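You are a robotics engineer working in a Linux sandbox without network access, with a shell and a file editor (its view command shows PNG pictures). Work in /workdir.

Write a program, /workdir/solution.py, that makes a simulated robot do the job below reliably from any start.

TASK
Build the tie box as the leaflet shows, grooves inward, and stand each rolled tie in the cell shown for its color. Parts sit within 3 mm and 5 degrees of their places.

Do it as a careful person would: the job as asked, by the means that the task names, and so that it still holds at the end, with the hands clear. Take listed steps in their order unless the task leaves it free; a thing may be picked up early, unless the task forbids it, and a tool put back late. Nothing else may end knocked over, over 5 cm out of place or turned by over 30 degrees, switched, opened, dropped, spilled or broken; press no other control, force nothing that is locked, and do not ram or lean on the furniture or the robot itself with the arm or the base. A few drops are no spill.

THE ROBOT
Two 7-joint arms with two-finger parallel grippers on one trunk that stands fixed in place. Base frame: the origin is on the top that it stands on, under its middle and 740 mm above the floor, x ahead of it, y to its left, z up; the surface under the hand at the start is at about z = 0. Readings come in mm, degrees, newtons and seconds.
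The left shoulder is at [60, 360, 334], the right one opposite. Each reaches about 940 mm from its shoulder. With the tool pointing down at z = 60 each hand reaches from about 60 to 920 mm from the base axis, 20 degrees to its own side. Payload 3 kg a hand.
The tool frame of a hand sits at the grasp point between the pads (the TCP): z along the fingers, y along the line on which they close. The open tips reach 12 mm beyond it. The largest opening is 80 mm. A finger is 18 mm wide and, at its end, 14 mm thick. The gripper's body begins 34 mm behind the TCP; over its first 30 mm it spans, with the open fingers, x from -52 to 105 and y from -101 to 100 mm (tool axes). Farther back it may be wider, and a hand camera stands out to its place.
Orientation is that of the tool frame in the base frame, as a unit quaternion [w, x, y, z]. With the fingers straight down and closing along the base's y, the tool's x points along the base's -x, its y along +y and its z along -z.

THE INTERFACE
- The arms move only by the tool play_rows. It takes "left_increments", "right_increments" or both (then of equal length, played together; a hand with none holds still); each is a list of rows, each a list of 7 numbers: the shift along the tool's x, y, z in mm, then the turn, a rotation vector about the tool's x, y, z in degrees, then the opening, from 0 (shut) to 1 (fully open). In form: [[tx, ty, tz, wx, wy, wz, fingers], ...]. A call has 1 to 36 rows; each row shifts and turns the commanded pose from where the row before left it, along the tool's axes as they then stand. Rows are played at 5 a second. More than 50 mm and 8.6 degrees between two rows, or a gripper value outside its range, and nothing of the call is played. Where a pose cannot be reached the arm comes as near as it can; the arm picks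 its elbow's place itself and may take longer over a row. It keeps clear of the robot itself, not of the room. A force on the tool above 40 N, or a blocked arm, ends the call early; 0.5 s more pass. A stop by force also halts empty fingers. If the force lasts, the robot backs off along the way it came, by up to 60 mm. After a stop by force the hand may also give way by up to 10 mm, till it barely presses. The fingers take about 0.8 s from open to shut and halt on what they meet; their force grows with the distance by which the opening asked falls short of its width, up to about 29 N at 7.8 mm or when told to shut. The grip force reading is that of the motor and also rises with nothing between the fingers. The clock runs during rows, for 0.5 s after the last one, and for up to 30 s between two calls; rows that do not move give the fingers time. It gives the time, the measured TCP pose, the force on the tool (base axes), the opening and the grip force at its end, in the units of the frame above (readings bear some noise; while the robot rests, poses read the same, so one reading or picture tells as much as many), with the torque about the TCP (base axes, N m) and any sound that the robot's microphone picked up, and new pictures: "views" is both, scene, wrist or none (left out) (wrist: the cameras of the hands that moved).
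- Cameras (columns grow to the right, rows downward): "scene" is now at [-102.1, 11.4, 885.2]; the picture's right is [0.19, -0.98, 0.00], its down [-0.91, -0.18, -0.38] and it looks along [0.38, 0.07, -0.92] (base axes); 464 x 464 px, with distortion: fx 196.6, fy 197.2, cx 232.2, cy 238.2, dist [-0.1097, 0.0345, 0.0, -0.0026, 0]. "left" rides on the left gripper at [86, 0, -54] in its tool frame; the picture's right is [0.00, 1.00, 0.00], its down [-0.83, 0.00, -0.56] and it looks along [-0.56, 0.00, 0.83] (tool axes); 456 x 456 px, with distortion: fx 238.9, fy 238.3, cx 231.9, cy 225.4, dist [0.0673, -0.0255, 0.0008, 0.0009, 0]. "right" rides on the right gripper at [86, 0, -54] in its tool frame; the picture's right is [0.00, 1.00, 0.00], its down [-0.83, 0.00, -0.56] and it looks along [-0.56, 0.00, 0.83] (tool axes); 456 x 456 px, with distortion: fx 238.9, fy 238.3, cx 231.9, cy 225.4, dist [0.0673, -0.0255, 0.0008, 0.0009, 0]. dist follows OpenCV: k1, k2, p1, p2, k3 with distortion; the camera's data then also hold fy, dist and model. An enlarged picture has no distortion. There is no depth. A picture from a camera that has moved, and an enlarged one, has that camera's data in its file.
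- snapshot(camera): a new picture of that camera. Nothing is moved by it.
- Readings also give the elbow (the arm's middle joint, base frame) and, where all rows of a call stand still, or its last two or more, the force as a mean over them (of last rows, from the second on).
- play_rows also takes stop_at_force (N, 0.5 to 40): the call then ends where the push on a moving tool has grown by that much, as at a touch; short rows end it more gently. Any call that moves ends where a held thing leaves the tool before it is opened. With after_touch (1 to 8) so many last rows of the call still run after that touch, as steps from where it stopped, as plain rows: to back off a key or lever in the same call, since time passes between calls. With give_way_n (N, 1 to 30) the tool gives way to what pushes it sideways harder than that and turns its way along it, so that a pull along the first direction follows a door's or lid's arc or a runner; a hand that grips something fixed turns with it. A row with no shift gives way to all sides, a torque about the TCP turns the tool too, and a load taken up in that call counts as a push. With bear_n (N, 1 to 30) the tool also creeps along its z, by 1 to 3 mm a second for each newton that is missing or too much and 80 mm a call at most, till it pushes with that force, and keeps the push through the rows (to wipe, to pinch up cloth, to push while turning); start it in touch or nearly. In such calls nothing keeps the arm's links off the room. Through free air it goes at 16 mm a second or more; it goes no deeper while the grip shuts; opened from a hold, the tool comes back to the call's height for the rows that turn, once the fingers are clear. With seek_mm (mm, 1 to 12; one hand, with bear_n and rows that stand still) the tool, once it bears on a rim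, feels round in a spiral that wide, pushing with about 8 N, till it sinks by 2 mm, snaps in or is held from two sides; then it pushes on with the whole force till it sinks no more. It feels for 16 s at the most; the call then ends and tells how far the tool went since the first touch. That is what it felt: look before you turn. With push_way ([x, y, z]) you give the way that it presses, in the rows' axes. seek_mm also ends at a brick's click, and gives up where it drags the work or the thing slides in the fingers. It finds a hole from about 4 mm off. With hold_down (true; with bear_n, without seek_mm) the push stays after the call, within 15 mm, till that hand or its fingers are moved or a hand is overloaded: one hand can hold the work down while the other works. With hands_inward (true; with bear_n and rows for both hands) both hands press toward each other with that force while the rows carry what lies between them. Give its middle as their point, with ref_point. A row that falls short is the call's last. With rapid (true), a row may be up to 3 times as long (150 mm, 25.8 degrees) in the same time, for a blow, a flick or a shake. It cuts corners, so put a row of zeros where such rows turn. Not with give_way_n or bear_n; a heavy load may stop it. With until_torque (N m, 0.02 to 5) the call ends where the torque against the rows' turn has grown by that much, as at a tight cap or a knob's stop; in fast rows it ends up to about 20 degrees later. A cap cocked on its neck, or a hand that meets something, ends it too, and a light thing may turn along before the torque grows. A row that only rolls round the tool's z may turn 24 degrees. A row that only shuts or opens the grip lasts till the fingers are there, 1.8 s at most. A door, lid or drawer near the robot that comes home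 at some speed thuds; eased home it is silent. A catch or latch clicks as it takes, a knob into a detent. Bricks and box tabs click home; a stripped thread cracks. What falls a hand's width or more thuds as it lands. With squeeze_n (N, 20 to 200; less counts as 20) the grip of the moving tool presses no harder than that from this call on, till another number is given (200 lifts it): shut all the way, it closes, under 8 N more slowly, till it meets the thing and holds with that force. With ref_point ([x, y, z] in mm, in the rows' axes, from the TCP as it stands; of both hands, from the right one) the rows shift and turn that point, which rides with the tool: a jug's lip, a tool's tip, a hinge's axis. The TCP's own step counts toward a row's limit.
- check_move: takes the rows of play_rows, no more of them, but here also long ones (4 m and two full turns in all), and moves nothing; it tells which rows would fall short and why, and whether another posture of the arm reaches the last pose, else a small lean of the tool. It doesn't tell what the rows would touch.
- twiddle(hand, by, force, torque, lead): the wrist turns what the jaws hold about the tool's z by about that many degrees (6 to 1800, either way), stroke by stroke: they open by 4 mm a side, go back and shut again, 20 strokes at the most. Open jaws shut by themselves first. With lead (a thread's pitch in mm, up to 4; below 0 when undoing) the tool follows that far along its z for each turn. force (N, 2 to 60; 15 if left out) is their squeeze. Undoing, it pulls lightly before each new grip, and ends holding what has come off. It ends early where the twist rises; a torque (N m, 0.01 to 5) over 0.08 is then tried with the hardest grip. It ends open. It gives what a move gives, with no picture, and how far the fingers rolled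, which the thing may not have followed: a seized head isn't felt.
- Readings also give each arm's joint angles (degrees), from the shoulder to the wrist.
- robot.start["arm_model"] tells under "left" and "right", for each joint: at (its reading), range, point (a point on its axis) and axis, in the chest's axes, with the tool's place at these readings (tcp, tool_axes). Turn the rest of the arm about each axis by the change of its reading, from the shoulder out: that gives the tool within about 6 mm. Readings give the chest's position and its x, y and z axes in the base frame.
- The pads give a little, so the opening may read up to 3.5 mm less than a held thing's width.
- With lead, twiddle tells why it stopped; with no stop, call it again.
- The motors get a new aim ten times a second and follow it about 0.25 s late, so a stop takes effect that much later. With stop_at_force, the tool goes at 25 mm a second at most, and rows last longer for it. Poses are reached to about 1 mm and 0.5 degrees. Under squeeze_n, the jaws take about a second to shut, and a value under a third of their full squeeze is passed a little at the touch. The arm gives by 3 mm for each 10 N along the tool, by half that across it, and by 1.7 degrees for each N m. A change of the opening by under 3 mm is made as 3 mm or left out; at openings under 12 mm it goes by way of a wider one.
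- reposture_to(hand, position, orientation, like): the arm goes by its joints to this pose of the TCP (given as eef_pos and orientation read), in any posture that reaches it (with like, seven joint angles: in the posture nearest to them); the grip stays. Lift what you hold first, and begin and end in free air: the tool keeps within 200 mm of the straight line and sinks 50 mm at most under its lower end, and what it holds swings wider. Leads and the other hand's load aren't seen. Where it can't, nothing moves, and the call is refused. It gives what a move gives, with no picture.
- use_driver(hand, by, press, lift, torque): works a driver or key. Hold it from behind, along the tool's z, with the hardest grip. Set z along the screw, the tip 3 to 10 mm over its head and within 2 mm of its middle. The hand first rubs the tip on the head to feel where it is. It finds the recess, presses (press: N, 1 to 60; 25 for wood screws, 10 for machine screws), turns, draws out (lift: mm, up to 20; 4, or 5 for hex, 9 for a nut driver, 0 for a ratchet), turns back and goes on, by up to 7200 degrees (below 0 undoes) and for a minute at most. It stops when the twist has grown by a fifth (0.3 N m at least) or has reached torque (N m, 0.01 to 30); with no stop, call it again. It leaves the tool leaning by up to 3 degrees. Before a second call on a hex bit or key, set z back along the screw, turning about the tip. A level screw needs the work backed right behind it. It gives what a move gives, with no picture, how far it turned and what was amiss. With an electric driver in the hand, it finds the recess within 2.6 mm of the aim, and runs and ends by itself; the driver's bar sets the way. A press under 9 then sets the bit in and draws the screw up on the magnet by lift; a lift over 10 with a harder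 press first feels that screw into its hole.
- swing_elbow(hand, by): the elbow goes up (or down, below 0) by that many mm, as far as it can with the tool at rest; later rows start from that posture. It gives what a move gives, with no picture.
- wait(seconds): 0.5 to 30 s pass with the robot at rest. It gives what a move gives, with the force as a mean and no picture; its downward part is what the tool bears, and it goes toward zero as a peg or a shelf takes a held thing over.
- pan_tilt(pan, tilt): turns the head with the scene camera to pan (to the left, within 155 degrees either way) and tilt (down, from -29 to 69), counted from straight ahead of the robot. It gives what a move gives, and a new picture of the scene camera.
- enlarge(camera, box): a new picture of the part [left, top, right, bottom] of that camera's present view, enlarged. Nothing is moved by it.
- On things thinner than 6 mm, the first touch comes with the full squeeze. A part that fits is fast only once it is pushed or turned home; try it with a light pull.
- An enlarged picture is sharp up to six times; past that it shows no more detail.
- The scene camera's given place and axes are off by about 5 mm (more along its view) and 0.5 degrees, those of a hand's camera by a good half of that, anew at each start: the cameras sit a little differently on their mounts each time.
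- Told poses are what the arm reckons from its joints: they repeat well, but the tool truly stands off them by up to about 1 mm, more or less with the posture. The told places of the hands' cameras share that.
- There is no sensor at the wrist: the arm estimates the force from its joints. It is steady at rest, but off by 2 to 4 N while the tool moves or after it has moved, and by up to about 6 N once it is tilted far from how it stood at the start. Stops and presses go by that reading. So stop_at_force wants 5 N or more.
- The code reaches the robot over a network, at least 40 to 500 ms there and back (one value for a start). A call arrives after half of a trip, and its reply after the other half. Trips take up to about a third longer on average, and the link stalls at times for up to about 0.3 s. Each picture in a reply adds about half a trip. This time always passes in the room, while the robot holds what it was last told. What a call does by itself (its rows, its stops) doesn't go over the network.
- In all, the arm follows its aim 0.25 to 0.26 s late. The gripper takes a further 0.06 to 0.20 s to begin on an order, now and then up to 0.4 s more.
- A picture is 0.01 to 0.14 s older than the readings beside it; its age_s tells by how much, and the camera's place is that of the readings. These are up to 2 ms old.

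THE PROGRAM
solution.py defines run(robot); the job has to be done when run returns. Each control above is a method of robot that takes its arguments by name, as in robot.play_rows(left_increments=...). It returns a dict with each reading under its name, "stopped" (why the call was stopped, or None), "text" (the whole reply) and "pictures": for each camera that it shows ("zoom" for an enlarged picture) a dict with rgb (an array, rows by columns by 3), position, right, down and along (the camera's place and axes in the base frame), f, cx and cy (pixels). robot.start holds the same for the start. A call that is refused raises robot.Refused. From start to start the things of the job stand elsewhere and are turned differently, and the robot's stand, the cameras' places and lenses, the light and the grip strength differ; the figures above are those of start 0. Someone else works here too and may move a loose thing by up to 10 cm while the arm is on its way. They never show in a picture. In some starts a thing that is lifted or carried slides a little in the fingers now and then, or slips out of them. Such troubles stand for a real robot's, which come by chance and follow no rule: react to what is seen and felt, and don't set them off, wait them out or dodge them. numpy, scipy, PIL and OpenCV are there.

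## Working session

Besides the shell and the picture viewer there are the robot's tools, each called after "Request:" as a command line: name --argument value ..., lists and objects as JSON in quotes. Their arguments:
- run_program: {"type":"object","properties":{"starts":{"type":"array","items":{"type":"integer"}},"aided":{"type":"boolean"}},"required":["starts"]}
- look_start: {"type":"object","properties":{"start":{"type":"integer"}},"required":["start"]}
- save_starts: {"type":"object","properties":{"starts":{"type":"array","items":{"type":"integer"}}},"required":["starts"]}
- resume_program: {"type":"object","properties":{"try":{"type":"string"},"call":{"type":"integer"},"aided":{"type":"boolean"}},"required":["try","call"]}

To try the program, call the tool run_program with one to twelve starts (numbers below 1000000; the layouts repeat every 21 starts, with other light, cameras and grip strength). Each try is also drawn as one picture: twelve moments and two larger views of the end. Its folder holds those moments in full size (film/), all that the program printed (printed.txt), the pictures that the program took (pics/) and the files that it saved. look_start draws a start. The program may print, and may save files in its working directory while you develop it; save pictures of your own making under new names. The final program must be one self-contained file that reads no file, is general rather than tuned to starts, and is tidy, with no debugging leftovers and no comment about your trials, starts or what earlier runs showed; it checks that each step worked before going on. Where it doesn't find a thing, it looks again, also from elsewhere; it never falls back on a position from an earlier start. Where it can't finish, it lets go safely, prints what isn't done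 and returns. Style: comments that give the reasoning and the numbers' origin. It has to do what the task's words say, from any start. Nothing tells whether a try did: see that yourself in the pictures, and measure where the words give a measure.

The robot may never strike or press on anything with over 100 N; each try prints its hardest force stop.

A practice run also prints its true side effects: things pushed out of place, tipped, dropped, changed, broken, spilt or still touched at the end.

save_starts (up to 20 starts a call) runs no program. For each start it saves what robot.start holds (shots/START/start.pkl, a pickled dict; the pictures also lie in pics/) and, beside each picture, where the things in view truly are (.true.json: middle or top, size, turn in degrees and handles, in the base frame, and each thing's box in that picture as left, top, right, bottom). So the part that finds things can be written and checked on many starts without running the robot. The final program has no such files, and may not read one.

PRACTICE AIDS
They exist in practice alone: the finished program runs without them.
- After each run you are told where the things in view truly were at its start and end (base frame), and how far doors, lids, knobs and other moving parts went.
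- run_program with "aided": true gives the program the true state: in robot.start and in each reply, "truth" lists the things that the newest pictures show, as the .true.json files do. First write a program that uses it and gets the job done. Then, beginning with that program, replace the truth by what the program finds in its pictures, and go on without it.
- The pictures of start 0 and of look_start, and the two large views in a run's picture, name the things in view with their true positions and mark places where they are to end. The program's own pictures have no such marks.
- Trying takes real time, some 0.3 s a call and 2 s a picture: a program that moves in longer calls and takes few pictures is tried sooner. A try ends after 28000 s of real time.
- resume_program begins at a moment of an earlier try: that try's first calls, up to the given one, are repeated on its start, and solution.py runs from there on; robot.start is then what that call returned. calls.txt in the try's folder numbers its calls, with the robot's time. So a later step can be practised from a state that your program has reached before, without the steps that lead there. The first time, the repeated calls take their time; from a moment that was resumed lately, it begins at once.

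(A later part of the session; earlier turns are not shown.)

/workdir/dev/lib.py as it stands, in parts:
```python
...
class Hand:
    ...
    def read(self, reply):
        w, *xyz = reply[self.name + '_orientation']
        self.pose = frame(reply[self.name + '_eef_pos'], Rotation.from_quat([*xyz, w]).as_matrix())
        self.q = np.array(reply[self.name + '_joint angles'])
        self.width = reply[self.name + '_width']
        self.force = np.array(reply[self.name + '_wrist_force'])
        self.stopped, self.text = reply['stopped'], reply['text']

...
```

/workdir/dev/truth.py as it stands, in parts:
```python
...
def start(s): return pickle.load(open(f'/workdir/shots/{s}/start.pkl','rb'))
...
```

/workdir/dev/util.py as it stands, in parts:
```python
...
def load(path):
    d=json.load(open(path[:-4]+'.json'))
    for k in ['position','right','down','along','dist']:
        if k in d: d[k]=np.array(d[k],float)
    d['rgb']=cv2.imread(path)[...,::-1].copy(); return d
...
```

```bash
cd /workdir && cat src/g_look.py
```

```text
# ---------------------------------------------------------------------------------------------- looking about

# Where the scene camera cannot see: before the shoulders, round the mast and beside the arms' feet.
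BLIND_SPOTS = [(190, -440), (100, 0), (200, 420), (0, -100), (0, 100), (60, -240), (60, 240), (200, -600), (480, -300), (400, 60)]


class Lookout(Table):
    """Moves the arms about and keeps the poses of all things up to date."""

    def __init__(self, robot):
        super().__init__([Hand(robot, name) for name in ('left', 'right')])
        self.robot, self.scene = robot, Camera(robot, 'scene')
        self.base = self.rack = self.leaflet = None
        self.on_table = self.bare = True    # on the grid: the table, and where nothing unknown lies on it
        self.doubts = []    # spots where something may stand that was not seen well
        self.leads = []     # (how likely, spot) where a part may lie that has fallen

    def named(self, name):
        return [thing for thing in self.things if thing.name == name]

    def mask(self, picture, hand=None, tool=None):
        """Notes in the picture what parts of the robot may be in view."""
        picture.screens = [(solid, 6) for solid in MAST + self.hands[0].arm.foot() + self.hands[1].arm.foot()]
        picture.spheres = np.vstack([h.spheres(h.q)[:14 if h is hand else None] for h in self.hands]) + (0, 0, 0, 8)
        if hand:
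            picture.screens += [(solid.moved(tool), 1.5) for solid in hand_blocks(hand.width)]
        return picture

    def shoot(self, hand=None, points=None):
        """A picture of the points by the hand's camera, or by the scene camera."""
        picture = (hand or self.scene).shoot(points)
        return self.mask(picture, hand, hand and hand.pose)

    def share_seen(self, picture, points, *but):
        ahead = (points - picture.eye) @ picture.pose[:3, 2] > 15
        return np.mean(ahead & picture.inside(picture.pixels(points)) & ~covered(picture, points, self.hiders(*but), 0))

    def go(self, hand, q):
        """Brings the arm to the posture q."""
        if hand.posture is not q:
            idle, load = self.other(hand), hand.held and load_spheres(hand.held.shape, hand.in_hand)
            for posture in self.space(hand, hand.width, (), load, idle.spheres(idle.q)).route(hand.q, q):
                hand.reposture(posture)
            hand.posture = q
            hand.settle()

    def travel(self, hand, q):
        """The same after the other arm has got out of the way."""
        self.go(self.other(hand), self.other(hand).rest)
        self.go(hand, q)

    def viewpoints(self, hands, points, distance, but=(), slant=0):
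        """Where the hands' cameras see the points from, about `slant` off the vertical: (cost, hand, posture, tool pose)."""
        # The fingers leave the view free from -9 to 51 degrees off the tool's z.
        centre, found = CAMERA + distance * rot(1, -21)[:, 2], []
        for hand in hands:
            space, view = self.space(hand, hand.width), copy.copy(hand.camera.view)
            for yaw, lean, roll in itertools.product(range(0, 360, 30), (21, 0, 45), (0, -25, 25)):
                R = rot(2, yaw) @ FINGERS_DOWN @ rot(1, lean) @ rot(0, roll)
                T = frame(points.mean(0) - R @ centre, R)
                if (lean == 21 or not roll) and space.hand_gap(T) > 35 and space.tool_spheres(T, False)[0][:, 2].min() > 125:
                    view.pose = T @ hand.mount
                    cost = (150 * (1 - self.share_seen(self.mask(view, hand, T), points, *but))
                            + .8 * abs(np.hypot(lean - 21, roll) - slant) * (2 if slant else 1)
                            + 25 * (self.other(hand).posture is not self.other(hand).rest))
                    found += [(cost + more, hand, q, T) for more, q in space.best_postures(T, 1, hand.q)]
        if not found:
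            raise Trouble('no camera gets a view')
        return sorted(found, key=lambda option: option[0])

    def go_and_see(self, points, distance, but=(), rank=0):
        """Brings the hand that sees the points best to its viewpoint, or to a later choice, and returns that hand."""
        options = self.viewpoints(self.hands, points, distance, but)
        _, hand, q, _ = options[3 * rank % len(options)]
        self.travel(hand, q)
        return hand

    def views(self, options, count, points):
        """Goes to good ones of these viewpoints, as unlike each other as can be, and yields the hand and its picture."""
        def unlike(A, B):
            return .8 * min(norm(difference(A, B)[3:]), 60) + .5 * min(norm(apply(A, CAMERA) - apply(B, CAMERA)), 150)

        taken = []
        for _ in range(count):
            _, hand, q, T = min(options, key=lambda o: o[0] + .2 * np.abs(o[2] - o[1].q).max() - min([200] + [unlike(t, o[3]) for t in taken]))
            self.travel(hand, q)
            taken.append(T)
            yield hand, self.shoot(hand, points)

    def locate(self, picture, thing, reach, turns=(0,), turn=4):
        """Measures a loose part that stands within `reach` mm of its pose, and within `turn` degrees of one of `turns`.

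        False if the picture does not show it there.
        """
        solids = self.hiders(thing)
        if thing.shape.round:
            pose, score = find_roll(picture, thing.pose, reach, solids)
            found = score > .4 and norm(pose[:3, 3] - thing.pose[:3, 3]) < reach
        else:
            origin = level(thing.pose @ thing.shape.middle, thing.pose[2, 3])
            shape = together([thing], origin)
            tries = sorted((search(picture, shape, pose, (reach, reach, 0, 0, 0, turn), solids) for pose in turned(origin, turns)),
                           key=lambda result: -result[0])
            # The height is known, but left as free as the camera's own is unsure.
            pose, score, length = max((fit([picture], shape, pose, (5, 5, .5, 0, 0, turn), solids) for _, pose in tries[:4]),
                                      key=lambda result: result[1] * result[2])
            pose, found = level(pose, origin[2, 3]) @ inv(origin) @ thing.pose, score > .6 and length > 100
        log('  locate', thing.name, '%.2f' % score, found, pose[:2, 3], difference(thing.pose, pose)[[0, 1, 5]])  #D
        if found:
            thing.pose = pose
        return found

    def confirm(self, hand, thing):
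        """Measures a part from just above it, and checks which way round it is.  If it is not there, it is searched for."""
        if thing.shape.round and thing.fallen:    # its spiral does not show
            return True
        picture = self.shoot(hand, thing.corners(25))
        turns = (0,) if thing.fallen or thing.shape is not POST else range(0, 360, 90)
        if not self.locate(picture, thing, 5, turns, 1 if thing in self.racked() else 4):
            self.forget(thing)
            return False
        if thing.shape is POST and top_shows(picture, thing.pose, self.hiders(thing)) < 0:
            log('FLIPPED')  #D
            thing.pose = POST.turned_over(thing.pose, POST_END_FOR_END)
        return True

    def look_closely(self, hand, thing, reach):
        """Measures a standing part in an enlargement, however it is turned."""
        picture = self.shoot(hand, thing.corners(reach + 6))
        return self.locate(picture, thing, reach, range(0, 360, 30), 15)

    def spare(self):
        """The parts that are not in the box yet."""
        return [thing for thing in self.things if thing.name in KIT and thing.seat is None]

    def loose(self):
        """The ties and posts among them that stand upright."""
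        return [thing for thing in self.spare() if thing.name in LOOSE and not thing.fallen]

    def missing(self):
        held = [hand.held.name for hand in self.hands if hand.held]
        return [name for name, (_, count) in KIT.items() if len(self.named(name)) + held.count(name) < count]

    def forget(self, thing):
        """Gives up what was known of a part's pose, so that it is searched for."""
        self.things.remove(thing)
        self.leads.append((1, thing.spot))

    def take_stock(self, hand, pictures):
        """Checks the ties and posts that these pictures show, forgets those that are gone and finds missing ones."""
        evidence = Evidence(pictures)
        for thing in self.loose():
            top = apply(thing.pose, core(thing.shape.half[0], [thing.shape.height + .5]))
            picture = max(pictures, key=lambda picture: self.share_seen(picture, top, thing))
            blur = norm(top[0] - picture.eye) / picture.f    # mm per pixel
            if self.share_seen(picture, top, thing) < 1 or blur > (1 if hand else 2.5):
                continue
            if hand:
                there = self.locate(picture, thing, 6)
            else:
                there = evidence.best(thing.shape, norm(GRID - thing.spot) < 7, frame((0, 0, thing.pose[2, 3])))[0] > .6
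            if not there and not self.look_closely(hand, thing, 16):
                self.things.remove(thing)
                self.doubts.append(thing.spot)
        evidence.explain(self.hiders())
        for name in self.missing():
            shape, allowed = KIT[name][0], self.on_table
            for _ in range(7 * (name in LOOSE)):
                room = np.min([solid.distance(np.dstack([GRID, np.full(GRID.shape[:2], 10)])) for solid in self.solids()], 0)
                score, pose = evidence.best(shape, allowed & (room > shape.half[0] - 6))
                if score < .56 or name not in self.missing():
                    break
                thing = Thing(name, shape, pose)
                if self.look_closely(hand, thing, 16 if shape.round else 10):
                    self.things.append(thing)
                    evidence.explain(thing.solids)
                else:
                    self.doubts.append(thing.spot)
                    allowed = allowed & (norm(GRID - thing.spot) > 30)
        for name in self.missing():
            self.leads.append(evidence.patch(KIT[name][0].marks[0][0], self.on_table))
        if not hand:
            table, seen = evidence.level('table', 0)
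            self.bare = self.on_table & (cv2.blur(seen - table, (5, 5)) < .7)

    def look_for_fallen(self, spot):
        """Finds missing parts round the spot, however they lie: roughly from two sides, then closely from three."""
        wide, options = [], self.viewpoints(self.hands, ring(circle(110, 8) + spot, [20]), 330, slant=25)
        for hand, picture in self.views(options, 2, ring(circle(210, 8) + spot, [20])):
            self.take_stock(hand, [picture])    # it may stand upright, and it may have hit others
            wide.append(picture)
        for name in self.missing():
            shape = KIT[name][0]
            score, poses = find_anyhow(wide, shape, self.things, spot, 170)
            thing = Thing(name, shape, poses[0])
            log('FALLEN?', name, spot, '%.2f' % score, thing.spot, 'tilt %.0f' % tilt_of(thing.pose))  #D
            if score > .15:
                options = self.viewpoints(self.hands, thing.corners(), 200 + shape.size / 2, slant=25)
                close = [picture for _, picture in self.views(options, 3, thing.corners(35))]
                score, poses = find_anyhow(close + wide, shape, self.things, thing.spot, 50)
                thing.pose = measure_anyhow(close, shape, poses, self.hiders())
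                log('FALLEN', name, '%.2f' % score, thing.pose is not None and ((thing.pose @ shape.middle)[:3, 3], thing.pose[2, :3], yaw_of(thing.pose)))  #D
                if thing.pose is not None and score > (.35 if shape.round else 0):
                    self.things.append(thing)

    def follow_leads(self):
        while self.missing() and max([lead[0] for lead in self.leads], default=0) > .4:
            _, spot = max(self.leads, key=lambda lead: lead[0])
            self.leads = [lead for lead in self.leads if norm(lead[1] - spot) > 60]
            self.look_for_fallen(spot)

    def park(self):
        """Brings both arms to where they hide the least from the scene camera."""
        self.travel(self.hands[0], self.hands[1].rest)

    def overview(self):
        """Three enlargements of the scene camera that together show the table."""
        self.park()
        return [self.shoot(None, lattice((-60, 600), (y - 270, y + 270), (0, 75))) for y in (-380, 70, 500)]

    def search_table(self):
        """Looks for missing parts: where one was lost, from above, then with the hands' cameras, from two sides if need be."""
        self.follow_leads()
        for rank in range(2):
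            if self.missing():
                self.take_stock(None, self.overview())
            for spot in self.doubts[-4:] + BLIND_SPOTS:
                if self.missing():
                    hand = self.go_and_see(ring(circle(35, 8) + spot, [30]), 270, rank=rank)
                    self.take_stock(hand, [self.shoot(hand)])
            self.follow_leads()
        self.doubts, self.leads = [], []
        if self.missing():
            raise Trouble('cannot find: ' + ', '.join(self.missing()))

    def search_moved(self, things, pose):
        """Finds things again that have been moved as one, by up to 130 mm; returns where `pose` has gone with them."""
        turns = list(np.arange(-40, 41, 4) + yaw_of(pose))
        return Evidence(self.overview()).best(together(things, pose), norm(GRID - pose[:2, 3]) < 130, turns=turns)[1]

    def withdraw(self):
        """Brings the hands up and back, away from whatever may stand on the table."""
        for hand in self.hands:
            x, y, z = hand.pose[:3, 3]
            hand.move(raised(hand.pose, 40), frame((min(x, x / 2 + 280), y, max(z, 390)), hand.pose[:3, :3]), step=45)

    def survey(self):
        """Finds the table's edges, the leaflet, the base and the rack, and calibrates the cameras."""
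        self.park()
        self.things = []
        evidence = Evidence([self.shoot()])
        green = cv2.blur(evidence.level('table', 0)[0], (9, 9)) > .8
        xs, ys = GRID[green.sum(1) > 25, 0, 0], GRID[0, green.sum(0) > 25, 1]
        self.on_table = ((GRID > (xs[0], ys[0])) & (GRID < (xs[-1], ys[-1]))).all(-1)
        # The table stands against the back wall and 200 mm from the wall on the right.
        self.room = [block((xs[-1], 2000), (-2000, 2000), (-100, 1500)), block((-900, 2000), (-2000, ys[0] - 170), (-100, 1500))] + BEHIND_THE_MAST
        score, pose = evidence.best(CAN, self.on_table)
        if score > .55:
            self.things.append(Thing('spray can', CAN, pose))

        tiles = self.overview()
        evidence = Evidence(tiles)
        for name, shape in ('leaflet', LEAFLET), ('base', BASE), ('rack', RACK):
            score, pose = evidence.best(shape, self.on_table)
            self.things.append(Thing(name, shape, pose))
            evidence.explain([solid.moved(pose) for solid in shape.blocks])
        self.leaflet, self.base, self.rack = self.things[-3:]
        self.things += [Thing(name, BOARDS[name], self.rack.pose @ T) for name, T in RACKED]

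        for hand in self.hands:
            options = self.viewpoints([hand], apply(self.base.pose, ring(rectangle(104, 68), [FLOOR])), 250, [self.base])
            pictures = [picture for _, picture in self.views(options, 4, self.base.corners(25))]
            calibrate(hand.camera, pictures, self.base, self.solids(self.base), [3] * 3 + [.4] * 3, (15, 15, .3, .03, .03, 3))
        # Brass reflects less blue than the wood does on the far side.
        blues = [np.mean([picture.sample(tints(picture), picture.pixels(apply(pose, PLATE)))[:, 1] for picture in pictures])
                 for pose in turned(self.base.pose, (0, 180))]
        self.base.pose = turned(self.base.pose, (0, 180))[np.argmin(blues)]
        calibrate(self.scene, tiles[1:2], self.base, self.solids(self.base), [6] * 3 + [.6] * 3, [.01] * 6)

        if not self.look_at_rack():
            raise Trouble('cannot find the rack')

    def racked(self):
        return [thing for thing in self.things if thing.name in BOARDS and thing.seat is None
                and self.rack.solids[0].distance(thing.pose[:3, 3]) < 0]

    def put_rack(self, pose):
        shift = pose @ inv(self.rack.pose)
        for thing in self.racked() + [self.rack]:
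            thing.pose = shift @ thing.pose

    def find_rack(self, picture, reach, turn):
        """Measures the rack by the boards in it; tells whether that worked."""
        boards = self.racked()
        shape, solids = together(boards, self.rack.pose), self.hiders(*boards)
        pose = search(picture, shape, self.rack.pose, (reach, reach, 0, 0, 0, turn), solids)[1]
        pose, share, _ = fit([picture], shape, pose, (5, 5, 0, 0, 0, 2), solids)
        log('rack', share, difference(self.rack.pose, pose))  #D
        if share > .6:
            self.put_rack(pose)
        return share > .6

    def look_at_rack(self):
        hand = self.go_and_see(self.rack.corners(), 330, self.racked() + [self.rack])
        return self.find_rack(self.shoot(hand, self.rack.corners(30)), 26, 6)

    def search_rack(self):
        """Finds the rack after it has been moved, or else concludes that the boards have left it."""
        before = self.rack.pose
        self.put_rack(self.search_moved(self.racked(), before))
        if not self.look_at_rack():
            self.put_rack(before)
            for thing in self.racked():
                self.forget(thing)

    def read_leaflet(self):
        """The colours that the leaflet's view from above shows in the cells."""
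        spots = np.array([PLAN_SCALE * ring(circle(16, 12) + cell[:2, 3], [0]) for cell in CELLS])
        known = np.array([COLOURS[colour][:2] for colour in TIES])
        known -= known.mean(0)
        for attempt in range(4):
            plan = self.leaflet.pose @ PLAN
            hand = self.go_and_see(apply(plan, spots.mean(1)), 260, [self.leaflet], attempt - 1) if attempt else self.park()
            picture = self.shoot(hand, apply(plan, lattice((-130, 130), (-70, 70), [0])))
            solids = self.hiders(self.leaflet)
            pose = search(picture, LEAFLET, self.leaflet.pose, (20, 20, 0, 0, 0, 4), solids)[1]
            pose, share, _ = fit([picture], LEAFLET, pose, (8, 8, 6, 1, 1, 3), solids)
            seen = np.median(picture.sample(tints(picture), picture.pixels(apply(pose @ PLAN, spots)))[..., :2], 1)
            seen -= seen.mean(0)    # print is paler than silk, so only the pattern of the colours is compared
            order = linear_sum_assignment(-seen @ known.T)[1]
            log('leaflet', share, (seen * known[order]).sum() / norm(seen.ravel()) / norm(known.ravel()), order, difference(self.leaflet.pose, pose))  #D
            if share > .6 and (seen * known[order]).sum() > .9 * norm(seen.ravel()) * norm(known.ravel()):
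                return [list(TIES)[i] for i in order]
        raise Trouble('cannot read the leaflet')
```

```bash
cd /workdir && cat src/d_things.py; cat dev/replay.py; cat dev/log.py; cat build.sh
```

```text
# ---------------------------------------------------------------------------------------------- the things

def loop(points):
    """The edges of a closed polygon."""
    points = np.asarray(points, float)
    return np.stack([points, np.roll(points, -1, 0)], 1)


def prism(outline, axis, low, high):
    """The edges of an outline that is drawn out along an axis."""
    ends = [np.insert(np.array(outline, float), axis, at, 1) for at in (low, high)]
    return np.vstack([loop(ends[0]), loop(ends[1]), np.stack(ends, 1)])


def rectangle(half_x, half_y, notches=(), depth=0):
    """A rectangle round the origin, with notches 6 mm wide in its +y side."""
    cuts = [(x + dx, half_y - dy) for x in sorted(notches, reverse=True) for dx, dy in ((3, 0), (3, depth), (-3, depth), (-3, 0))]
    return np.array([(-half_x, -half_y), (half_x, -half_y), (half_x, half_y), *cuts, (-half_x, half_y)], float)


def flat(outline, z):
    return loop(np.insert(np.array(outline, float), 2, z, 1))


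def circle(radius, count=24):
    return radius * rot(2, np.arange(count) * 360 / count)[:, :2, 0]


def lattice(xs, ys, zs):
    return np.array(list(itertools.product(xs, ys, zs)), float)


class Shape:
    """What a kind of thing looks like, in its own frame: z up from the middle of its foot.

    hull: the solids that a hand must avoid.  blocks: finer ones that tell which of its own edges are hidden.
    marks: (colour, weight, points); points in it should show its colour, those round it (weight < 0) should not.
    """

    def __init__(self, hull, edges, marks=(), blocks=None, turns=(0,)):
        self.hull, self.edges, self.marks, self.blocks, self.turns = hull, edges, marks, blocks or hull, turns
        self.half = hull[0].half
        self.height = 2 * self.half[2]
        self.size = norm(edges[..., :2]).max()
        self.thickness, self.round, self.long = 2 * self.half[1], bool(hull[0].radius), self.half[0] > 30
        self.middle = frame((0, 0, self.half[2]))

    def resting(self, R):
        """The pose on the table, with the middle over the origin, after quarter turns R."""
        return frame((0, 0, np.abs(R[2]) @ self.half), R) @ inv(self.middle)

    def turned_over(self, pose, R):
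        """The pose after a turn R about the middle."""
        return pose @ self.middle @ frame(R=R) @ inv(self.middle)


def board(length, thickness, height, colour, edges):
    along = np.linspace(-length / 2 + 5, length / 2 - 5, 12)
    marks = [(colour, 1, lattice(along, [0], [height - 4])), (colour, -.3, lattice([-length / 2 - 12, length / 2 + 12], [0], [height - 4]))]
    return Shape([block((-length / 2, length / 2), (-thickness / 2, thickness / 2), (0, height))], edges, marks)


def wall(length, grooves):
    return board(length, 9, 50, 'red wood', prism(rectangle(length / 2, 4.5, grooves, 3), 2, 0, 50))


def divider(length, slots, way):
    """Its slots reach half way through, from the top (way 1) or from below (way -1)."""
    return board(length, 5, 46, 'pale wood', prism(rectangle(length / 2, 23, slots, 23) * (1, way) + (0, 23), 1, -2.5, 2.5))


def cylinder(radius, height, marks):
    return Shape([block((-radius, radius), (-radius, radius), (0, height), radius)],
                 np.vstack([flat(circle(radius), 0), flat(circle(radius), height)]), marks)


def core(radius, zs):
    return np.array([(x, y, z) for x, y in [(0, 0), *circle(radius, 8)] for z in zs])


def ring(outline, zs):
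    return np.array([(x, y, z) for x, y in outline for z in zs])


# The kit's sizes, measured in close pictures.  Every groove, slot and socket is 1 mm wider than what goes into it.
FLOOR = 18                   # top of the base
PEG = np.array([108.5, 73])  # the pegs stand at the four mirror images of this point; the walls run between them
PITCH = 71                   # from one cell to the next
PEGS = lattice((-1, 1), (-1, 1), [0])[:, :2] * PEG
PLATE = lattice(range(-28, 29, 4), [-87], [FLOOR + 1])    # the brass plate marks the front

POST = Shape(
    [block((-12, 12), (-12, 12), (0, 60))],
    prism([(-12, -12), (12, -12), (12, -5), (6, -5), (6, 5), (12, 5), (12, 12), (5, 12), (5, 6), (-5, 6), (-5, 12), (-12, 12)], 2, 0, 60),
    [('post', 1, core(7, (6, 30, 54))), ('post', -.7, ring(circle(28, 12), (6, 54)))],
    [block(xs, ys, (0, 60)) for xs, ys in (((-12, 6), (-12, 6)), ((-12, 12), (-12, -5)), ((-12, -5), (-12, 12)), ((5, 12), (5, 12)))])
POST_END_FOR_END = rot(2, 90) @ rot(0, 180)    # leaves its grooves where they were
BOARDS = {'long wall': wall(204, (-PITCH / 2, PITCH / 2)), 'short wall': wall(133, (0,)),
          'long divider': divider(213, (-PITCH / 2, PITCH / 2), 1), 'cross divider': divider(142, (0,), -1)}
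TIES = {colour: cylinder(26, 75, [(colour, 1, core(18, (10, 40, 70))), (colour, -.7, ring(circle(40, 12), (10, 70)))])
        for colour in ('red', 'blue', 'yellow', 'green', 'purple', 'white')}
BASE = Shape(
    [block((-126.5, 126.5), (-91, 91), (0, FLOOR))] + [block((x - 4, x + 4), (y - 4, y + 4), (0, 32)) for x, y in PEGS],
    np.vstack([flat(rectangle(126.4, 90.8), FLOOR - .4), flat(rectangle(103, 67.5), FLOOR + 1)]),
    [('dark wood', .5, np.vstack([lattice(range(-90, 91, 12), (-76, 76), [FLOOR]), lattice((-119, -112, 112, 119), range(-56, 57, 12), [FLOOR])])),
     ('felt', .5, lattice(range(-96, 97, 16), range(-60, 61, 15), [FLOOR])),
     ('dark wood', -.5, np.vstack([lattice(range(-120, 121, 12), (-104, -58, 58, 104), [FLOOR]), lattice((-140, -94, 94, 140), range(-56, 57, 12), [FLOOR])]))],
    turns=range(-180, 0, 4))

# The rack holds the boards side by side, 36 mm apart and 8 mm over the table.
RACKED = [(name, upright(0, 36 * (i - 3), 8)) for i, name in enumerate(
    ['cross divider'] * 2 + ['short wall'] * 2 + ['long divider'] + ['long wall'] * 2)]
RACK = Shape([block((-42, 42), (-131, 131), (0, 22))], np.vstack([apply(T, BOARDS[name].edges) for name, T in RACKED]),
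             [(colour, weight / 7, apply(T, points)) for name, T in RACKED for colour, weight, points in BOARDS[name].marks],
             [BOARDS[name].hull[0].moved(T) for name, T in RACKED] + [block((-42, 42), (-131, 131), (0, 22))], range(-180, 180, 4))

# The leaflet is an A3 sheet that leans back by 30 degrees; SHEET leads from its frame to that of its face.
SHEET = frame((0, 0, 1), rot(0, 60))
LEAFLET = Shape(
    [block((-220, 220), (0, 305), (-6, 6)).moved(T @ SHEET) for T in (np.eye(4), upright(0, 300, 0, 180))],
    apply(SHEET, np.vstack([flat(rectangle(212, 149) + (0, 149), 0), flat(rectangle(48, 34.5) + (102, 45), 0)])),
    [('white', 1, apply(SHEET, lattice((-200, -170, -30, 0, 30, 170, 200), (10, 40, 70), [0]))),
     ('white', -.6, lattice(range(-200, 201, 25), [-14], [0])), ('white', -.4, apply(SHEET, lattice((-228, 228), (10, 40, 70), [0])))],
    [block((-213, 213), (0, 300), (-6, 0)).moved(SHEET)], range(-130, -49, 4))
PLAN = SHEET @ frame((102, 45, 0))    # the view from above, drawn at a scale of 0.38
PLAN_SCALE = 0.38

# The spray can is no part of the job, but it is tall and as yellow as one of the ties.
CAN = cylinder(28, 210, [('yellow', .7, core(14, (15, 55, 95, 135))), ('teal', .6, core(14, (185,))),
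                         ('yellow', -.3, ring(circle(48, 12), (15, 95)))])

LOOSE = {**{colour + ' tie': (shape, 1) for colour, shape in TIES.items()}, 'corner post': (POST, 4)}    # shape and number
KIT = {**LOOSE, **{name: (shape, [other for other, _ in RACKED].count(name)) for name, shape in BOARDS.items()}}


class Thing:
    def __init__(self, name, shape, pose):
        self.name, self.shape, self.pose = name, shape, pose
        self.place = None     # once it is in the box: where it should be, in the base's frame
        self.seat = None      # and where it was seen to be

    @property
    def solids(self):
        return [solid.moved(self.pose) for solid in self.shape.hull]

    @property
    def fallen(self):
        return tilt_of(self.pose) > 6

    @property
    def spot(self):
        return (self.pose @ self.shape.middle)[:2, 3]

    def corners(self, margin=0):
        """The corners of a box round it, with a margin at the sides."""
        points, grow = self.shape.edges.reshape(-1, 3), margin * (1 - np.abs(self.pose[2, :3]))
        return apply(self.pose, lattice(*np.c_[points.min(0) - grow, points.max(0) + grow]))


def together(things, origin):
    """One shape for things that stand together, in the frame `origin`."""
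    parts = [(thing.shape, inv(origin) @ thing.pose) for thing in things]
    return Shape([solid.moved(T) for shape, T in parts for solid in shape.hull],
                 np.vstack([apply(T, shape.edges) for shape, T in parts]),
                 [(colour, weight / len(parts), apply(T, points)) for shape, T in parts for colour, weight, points in shape.marks],
                 [solid.moved(T) for shape, T in parts for solid in shape.blocks], range(-180, 180, 4))
import sys,glob,pickle,builtins; sys.path.insert(0,'/workdir/dev')
builtins.log=print
from util import *; from truth import *; from draw import *
SH={'corner post':POST,'base':BASE,'rack':RACK,'leaflet':LEAFLET,'spray can':CAN,**BOARDS,**{c+' tie':s for c,s in TIES.items()}}
class R: pass
class Run:
    def __init__(s,run):
        s.dir=f'/workdir/runs/{run}'; s.st={}; f=open(s.dir+'/states.pkl','rb')
        fs=sorted(glob.glob(s.dir+'/pics/*zoom.png'),key=lambda f:int(f.split('/')[-1].split('_')[0]))
        fs=[x for x in fs if not x.split('/')[-1].startswith('000_')]
        for fn in fs:
            try: d=pickle.load(f)
            except EOFError: break
            d['file']=fn; s.st[d['call']]=d
        s.start=start(0)
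    def at(s,call):
        d=s.st[call]; r=R(); r.start=s.start; j=Job(r); p=Picture(load(d['file'])); p.pose=d['pose']; p.told=d['told']; p.spheres=d['spheres']
        p.screens=[(Solid(a,b,c),m) for a,b,c,m in d['screens']]
        for n,T,place,seat in d['things']:
            t=Thing(n,SH[n],T); t.place,t.seat=place,seat; j.things.append(t)
            if n in('base','rack','leaflet'): setattr(j,n,t)
        hand=None
        for h,(T,q,w,held,ih) in zip(j.hands,d['hands']):
            h.pose,h.q,h.width,h.in_hand=T,q,w,ih
            if held: h.held=Thing(held,SH[held],T@ih)
            if h.name==d['hand']: hand=h
        for h,g in zip(j.hands,d.get('gripped',[])): h.gripped=g
        return j,hand,p
def show(j,h,p,scale=2):
    ts=[j.base]+j.seated()
    if h and h.held: h.held.pose=h.pose@h.in_hand; ts.append(h.held)
    return draw(p,ts,scale)
import io,zlib
def snapshot(run,call=None):
    """the job as it was at a SNAP line (the last one by default)"""
    f=open(f'/workdir/runs/{run}/snaps.pkl','rb')
    while True:
        try: n,what,blob=pickle.load(f)
        except EOFError: break
        if n==call: break
    S={'post':POST,'base':BASE,'rack':RACK,'leaflet':LEAFLET,'can':CAN,**BOARDS,**TIES}
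    class U(pickle.Unpickler):
        def persistent_load(s,p): return None if p[0]=='robot' else S[p[1]] if p[0]=='shape' else globals()[p[1]] if p[0]=='class' else np.zeros(p[1],np.float32)
    j=Job.__new__(Job); j.__dict__.update(U(io.BytesIO(zlib.decompress(blob))).load()[0]); return j
def topview(j,extra=(),s=.55):
    im=np.full((int(900*s),int(1500*s),3),255,np.uint8); px=lambda p:np.c_[(800-p[:,1])*s,(760-p[:,0])*s].astype(np.int32)
    for solid,c in [(x,(0,0,0)) for x in j.solids()+j.room]+[(x,(200,0,0)) for x in MAST[:3]+j.hands[0].arm.foot()+j.hands[1].arm.foot()]+[(x,(0,0,255)) for x in extra]:
        if solid.radius: P=np.array([(*(np.sign(c_)*(solid.half[:2]-solid.radius)+c_*solid.radius),z*solid.half[2]) for c_ in circle(1,16) for z in(-1,1)])
        else: P=lattice(*[(-h,h) for h in solid.half])
        cv2.polylines(im,[cv2.convexHull(px(apply(solid.pose,P)))],True,c,1)
    return im


import pickle, time, traceback
np.set_printoptions(precision=2, suppress=True, linewidth=220)
LOG = open('log.txt', 'w')
def log(*a):
    print(*a, file=LOG, flush=True)
class Spy:
    def __init__(self, robot):
        self._r, self.start, self.Refused, self.n, self.pic = robot, robot.start, robot.Refused, 0, 0
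    def __getattr__(self, name):
        f = getattr(self._r, name)
        def call(**k):
            self.n += 1
            try:
                r = f(**k)
            except self._r.Refused as e:
                log(f'#{self.n} {name} REFUSED', str(e)[:200], np.array(k.get('like', 0))); raise
            if name == 'reposture_to':
                q = np.array(r[k['hand'] + '_joint angles'])
                log(f'#{self.n} t{r["t"]:.0f} rep {k["hand"][0]}', np.array(k['position']).round(), q.round(), 'OFF %.1f' % np.abs(q - k['like']).max() if np.abs(q - k['like']).max() > 2 else '', r['stopped'] or '')
            elif name == 'play_rows':
                h = 'left' if 'left_increments' in k else 'right'; rows = np.array(k[h + '_increments'])
                log(f'#{self.n} t{r["t"]:.0f} rows {h[0]} {len(rows)}', np.array(r[h + '_eef_pos']), 'F', np.array(r[h + '_wrist_force']), 'T', np.array(r[h + '_torque']), 'w', r[h + '_width'], 
                    *[l[:160] for l in r['text'].split('\n') if not re.match(r'[\w ,]+: [\[\d-]', l) and l.strip() and 'as was asked' not in l][:3], 'STOP' * bool(r['stopped']))
            elif name == 'wait':
                pass
            elif name == 'enlarge':
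                log(f'#{self.n} pic', k['camera'], k['box'])
            return r
        return call

_shoot=Lookout.shoot
STATES=open('states.pkl','wb')
def _sh(self,hand=None,points=None):
    p=_shoot(self,hand,points)
    pickle.dump(dict(call=self.robot.n,hand=hand and hand.name,pose=p.pose,told=p.told,spheres=p.spheres,screens=[(s.pose,s.half,s.radius,m) for s,m in p.screens],
        things=[(t.name,t.pose,t.place,t.seat) for t in self.things],hands=[(h.pose,h.q,h.width,h.held and h.held.name,h.in_hand) for h in self.hands],gripped=[h.gripped for h in self.hands]),STATES); STATES.flush()
    return p
Lookout.shoot=_sh
_cal=calibrate
def calibrate(camera,pictures,base,*a):
    r,v=_cal(camera,pictures,base,*a); n=len(v)*6
    log('CAL',camera.name,v[0],'base',base.pose[:3,3],round(yaw_of(base.pose),2),'px',np.median(np.abs(r.fun[:-n])).round(3),len(r.fun),'own',np.abs(v[2:]).max(0))

# ---- snapshots of the whole state, for resuming
import io, zlib, base64
SHAPES={'post':POST,'base':BASE,'rack':RACK,'leaflet':LEAFLET,'can':CAN,**BOARDS,**TIES}
SNAPS=open('snaps.pkl','wb')
class _P(pickle.Pickler):
    def persistent_id(s,o):
        if isinstance(o,Spy): return ('robot',)
        if isinstance(o,Shape): return next((('shape',k) for k,v in SHAPES.items() if v is o),None)
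        if isinstance(o,np.ndarray) and o.ndim==3 and o.shape[0]>400: return ('img',o.shape)
        if isinstance(o,type) and o.__name__ in globals() and globals()[o.__name__] is o: return ('class',o.__name__)
    def reducer_override(s,o):
        if type(o).__name__ in ('Thing','Hand','Arm','Camera','Picture','Solid'): return (object.__new__,(type(o),),o.__dict__)
        return NotImplemented
def snap(job,what):
    b=io.BytesIO(); _P(b,4).dump((job.__dict__,)); pickle.dump((job.robot.n,what,zlib.compress(b.getvalue())),SNAPS); SNAPS.flush(); log('SNAP',job.robot.n,what)
def unsnap(blob,robot):
    class U(pickle.Unpickler):
        def persistent_load(s,p):
            return robot if p[0]=='robot' else SHAPES[p[1]] if p[0]=='shape' else globals()[p[1]] if p[0]=='class' else np.zeros(p[1],np.float32)
    job=Job.__new__(Job); job.__dict__.update(U(io.BytesIO(zlib.decompress(blob))).load()[0]); return job
def _wrap(name):
    f=getattr(Job,name)
    def g(self,*a):
        snap(self,name); return f(self,*a)
    setattr(Job,name,g)
_wrap('advance'); _wrap('free_hands')
#!/bin/sh
# usage: build.sh [tail files...]  (default: all of src)
cd /workdir && cat src/*.py "$@" > solution.py
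cat src/*.py > dev/lib.py
```

```bash
cd /workdir && python - <<'E'
import re
s=open('dev/replay.py').read()
old=s[s.index("        fs=[x for x in fs if not"):s.index("        s.start=start(0)")]
new='''        ds=[]
        while True:
            try: ds.append(pickle.load(f))
            except EOFError: break
        for fn,d in zip(fs[len(fs)-len(ds):] if len(fs)>=len(ds) else fs,ds):
            d['file']=fn; s.st[d['call']]=d
'''
open('dev/replay.py','w').write(s.replace(old,new))
E
cp tmp/src_024/h_build.py src/h_build.py; ./build.sh dev/log.py dev/main.py; OMP_NUM_THREADS=1 python tmp/tmpl.py; cat dev/exp_creep.py; grep EXP runs/028_start22/log.txt | head -50
```

```text
0 0.02 0 5
   0.93   0.3  0.23 | 1.01  -0.4  1.03 | 1.03  -1.3  1.15 | 1.01  -2.9  1.50 |
   0.99  -0.5  0.18 | 0.99   0.4  0.35 | 0.99  -0.0  0.28 | 1.02   0.4  0.35 |
   0.97   1.5  1.33 | 0.98   5.5  0.73 | 1.01   1.5  1.35 | 1.03   1.5  1.33 |
   0.95  -0.5  0.10 | 0.95  -2.2  0.78 | 0.93  -2.1  1.00 | 0.92  -3.8  1.03 |
   0.96   0.1  0.03 | 0.96  -0.2  0.68 | 0.97  -0.1  0.75 | 0.97   0.6  0.62 |
   0.92  -0.0 -0.03 | 0.91  -0.0 -0.03 | 0.94   0.1  0.03 | 0.94  -0.1 -0.05 | 0.90  -1.1 -0.15 | 0.86  -1.3 -0.78 |
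0 0.06 0 5
   0.94   0.3  0.23 | 1.04  -0.4  1.03 | 1.07  -1.5  1.12 | 1.05  -2.9  1.50 |
   1.03  -0.5 -0.10 | 1.03  -0.9 -0.18 | 1.02  -0.0  0.00 | 1.06  -0.5 -0.10 |
   0.89   5.6  0.58 | 0.89   5.6  0.85 | 0.87   1.5  1.35 | 0.90   1.7  1.50 |
   0.96  -0.2  0.20 | 0.94  -2.2  0.78 | 0.94  -1.9  1.07 | 0.93  -2.3  1.40 |
   0.92   0.1  0.03 | 0.93  -0.2  0.68 | 0.94  -0.3  0.88 | 0.95  -0.0  0.98 |
   0.86  -0.0 -0.05 | 0.85  -0.0 -0.05 | 0.88  -0.0  0.00 | 0.90  -0.0 -0.03 | 0.88  -1.3 -0.18 | 0.86  -1.3 -0.78 |
1 0.03 0 5
   0.96   0.3  0.23 | 0.97  -1.2  0.93 | 0.99  -1.3  1.15 | 0.99  -3.0  1.50 |
   0.99  -0.5  0.18 | 0.97   0.4  0.35 | 0.97  -0.0  0.28 | 0.97   0.4  0.35 |
   0.95   7.4 -1.18 | 0.96   7.4 -1.28 | 0.87   1.5  1.35 | 0.89   1.5  1.33 |
   0.93  -0.2  0.20 | 0.93  -2.2  0.78 | 0.91  -2.0  1.05 | 0.91  -2.3  1.40 |
   0.95   0.1  0.03 | 0.95  -0.2  0.68 | 0.96  -0.2  0.80 | 0.93  -0.0  0.98 |
   0.91  -0.0 -0.03 | 0.93  -0.0 -0.03 | 0.96   0.1  0.03 | 0.97  -0.0 -0.03 | 0.93  -1.1 -0.15 | 0.86  -1.3 -0.12 |
0 0.02 1 5
   0.91   0.7  0.28 | 0.96  -0.7  0.98 | 1.00  -1.1  1.18 | 0.97  -2.8  1.50 |
   0.98  -0.5 -0.10 | 0.98  -0.2 -0.05 | 0.98  -0.9 -0.18 | 0.99  -0.1 -0.03 |
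   0.85   5.5  0.62 | 0.85   5.6  0.83 | 0.90   1.5  1.35 | 0.92   1.5  1.35 |
   0.93  -0.4  0.12 | 0.92  -1.9  0.85 | 0.90  -1.7  1.12 | 0.90  -2.8  1.25 |
   0.94   0.1  0.03 | 0.94  -0.3  0.73 | 0.95   0.2  0.58 | 0.95  -0.0  0.98 |
   0.89  -0.0 -0.03 | 0.89   0.1 -0.03 | 0.92  -0.0  0.00 | 0.93   0.1 -0.03 | 0.90  -1.1 -0.18 | 0.89  -1.4 -0.85 |
0 0.06 1 2
   0.94   0.3  0.23 | 0.98  -0.7  0.98 | 1.00  -1.3  1.15 | 0.94  -2.8  1.50 |
   1.02  -0.5 -0.10 | 1.03  -0.6 -0.12 | 1.02  -0.9 -0.18 | 1.05  -0.6 -0.12 |
   0.77   5.6  0.58 | 0.77   5.6  0.83 | 0.77   1.5  1.35 | 0.78   2.6  0.33 |
   0.96  -0.4  0.12 | 0.91  -2.4  0.70 | 0.89  -1.8  1.10 | 0.87  -3.1  1.18 |
   0.90   0.1  0.03 | 0.90   0.6  0.20 | 0.90   0.7  0.28 | 0.90   0.6  0.62 |
   0.84  -0.0 -0.05 | 0.83   0.1 -0.03 | 0.85  -0.0  0.00 | 0.87  -0.0 -0.03 | 0.86  -1.3 -0.18 | 0.84  -1.3 -0.78 |

def creep(job):
    hand=job.hands[0]; thing=job.named('long divider')[-1]; shape=thing.shape
    for lean,end,deep in ((30,44,0),(30,44,3),(0,44,0),(20,44,0),(30,86,0)):
        best=None
        for side in (1,-1):
            grip=frame((side*(end-shape.half[0]),0,shape.height-9+6*np.sin(np.radians(lean))-deep),rot(2,90-90*side)@FINGERS_DOWN@rot(1,lean))
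            pick=best_way(job.space(hand,opening(shape,grip),[thing]),shape,thing.pose,grip)
            if best is None or pick[0]<best.cost: best=Move(pick[0],hand,grip,pick[3],None,pick[1:3])
        log('EXP',lean,end,deep,best.cost)
        if not np.isfinite(best.cost): continue
        mv=hand.move; shots=[]
        def close(tag):
            T=hand.pose@hand.in_hand; way=np.sign(apply(inv(T),apply(hand.pose,CAMERA))[0]); x=way*(shape.half[0]-3)
            job.shoot(hand,apply(T,lattice((x-15,x+15),[0],[shape.height]))); log('EXP shot',tag,job.robot.n)
        hold=hand.hold
        def hold2(*a):
            hold(*a); close('gripped'); shots.append(hand.aim)
        hand.hold=hold2
        ok=job.take(thing,best); del hand.hold
        if not ok: log('EXP not taken'); continue
        close('lifted'); hand.read(job.robot.wait(seconds=10)); close('waited')
        top=hand.aim
        for i in range(4): hand.move(raised(top,7),top)
        close('bobbed'); hand.read(job.robot.wait(seconds=10)); close('waited')
        hand.move(shots[0],stop_at_force=10); job.let_go(hand,thing.pose,(0,0,60))
EXP 30 44 0 81.16612773013547
EXP shot gripped 206
EXP shot lifted 208
EXP shot waited 210
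EXP shot bobbed 215
EXP shot waited 217
EXP 30 44 3 81.46060730869218
EXP shot gripped 229
EXP shot lifted 231
EXP shot waited 233
EXP shot bobbed 238
EXP shot waited 240
EXP 0 44 0 79.40266336883762
EXP shot gripped 253
EXP shot lifted 255
EXP shot waited 257
EXP shot bobbed 262
EXP shot waited 264
EXP 20 44 0 69.86706347793232
EXP shot gripped 281
EXP shot lifted 283
EXP shot waited 285
EXP shot bobbed 290
EXP shot waited 292
EXP 30 86 0 54.71886601432728
EXP shot gripped 306
EXP shot lifted 308
EXP shot waited 310
EXP shot bobbed 315
EXP shot waited 317
```

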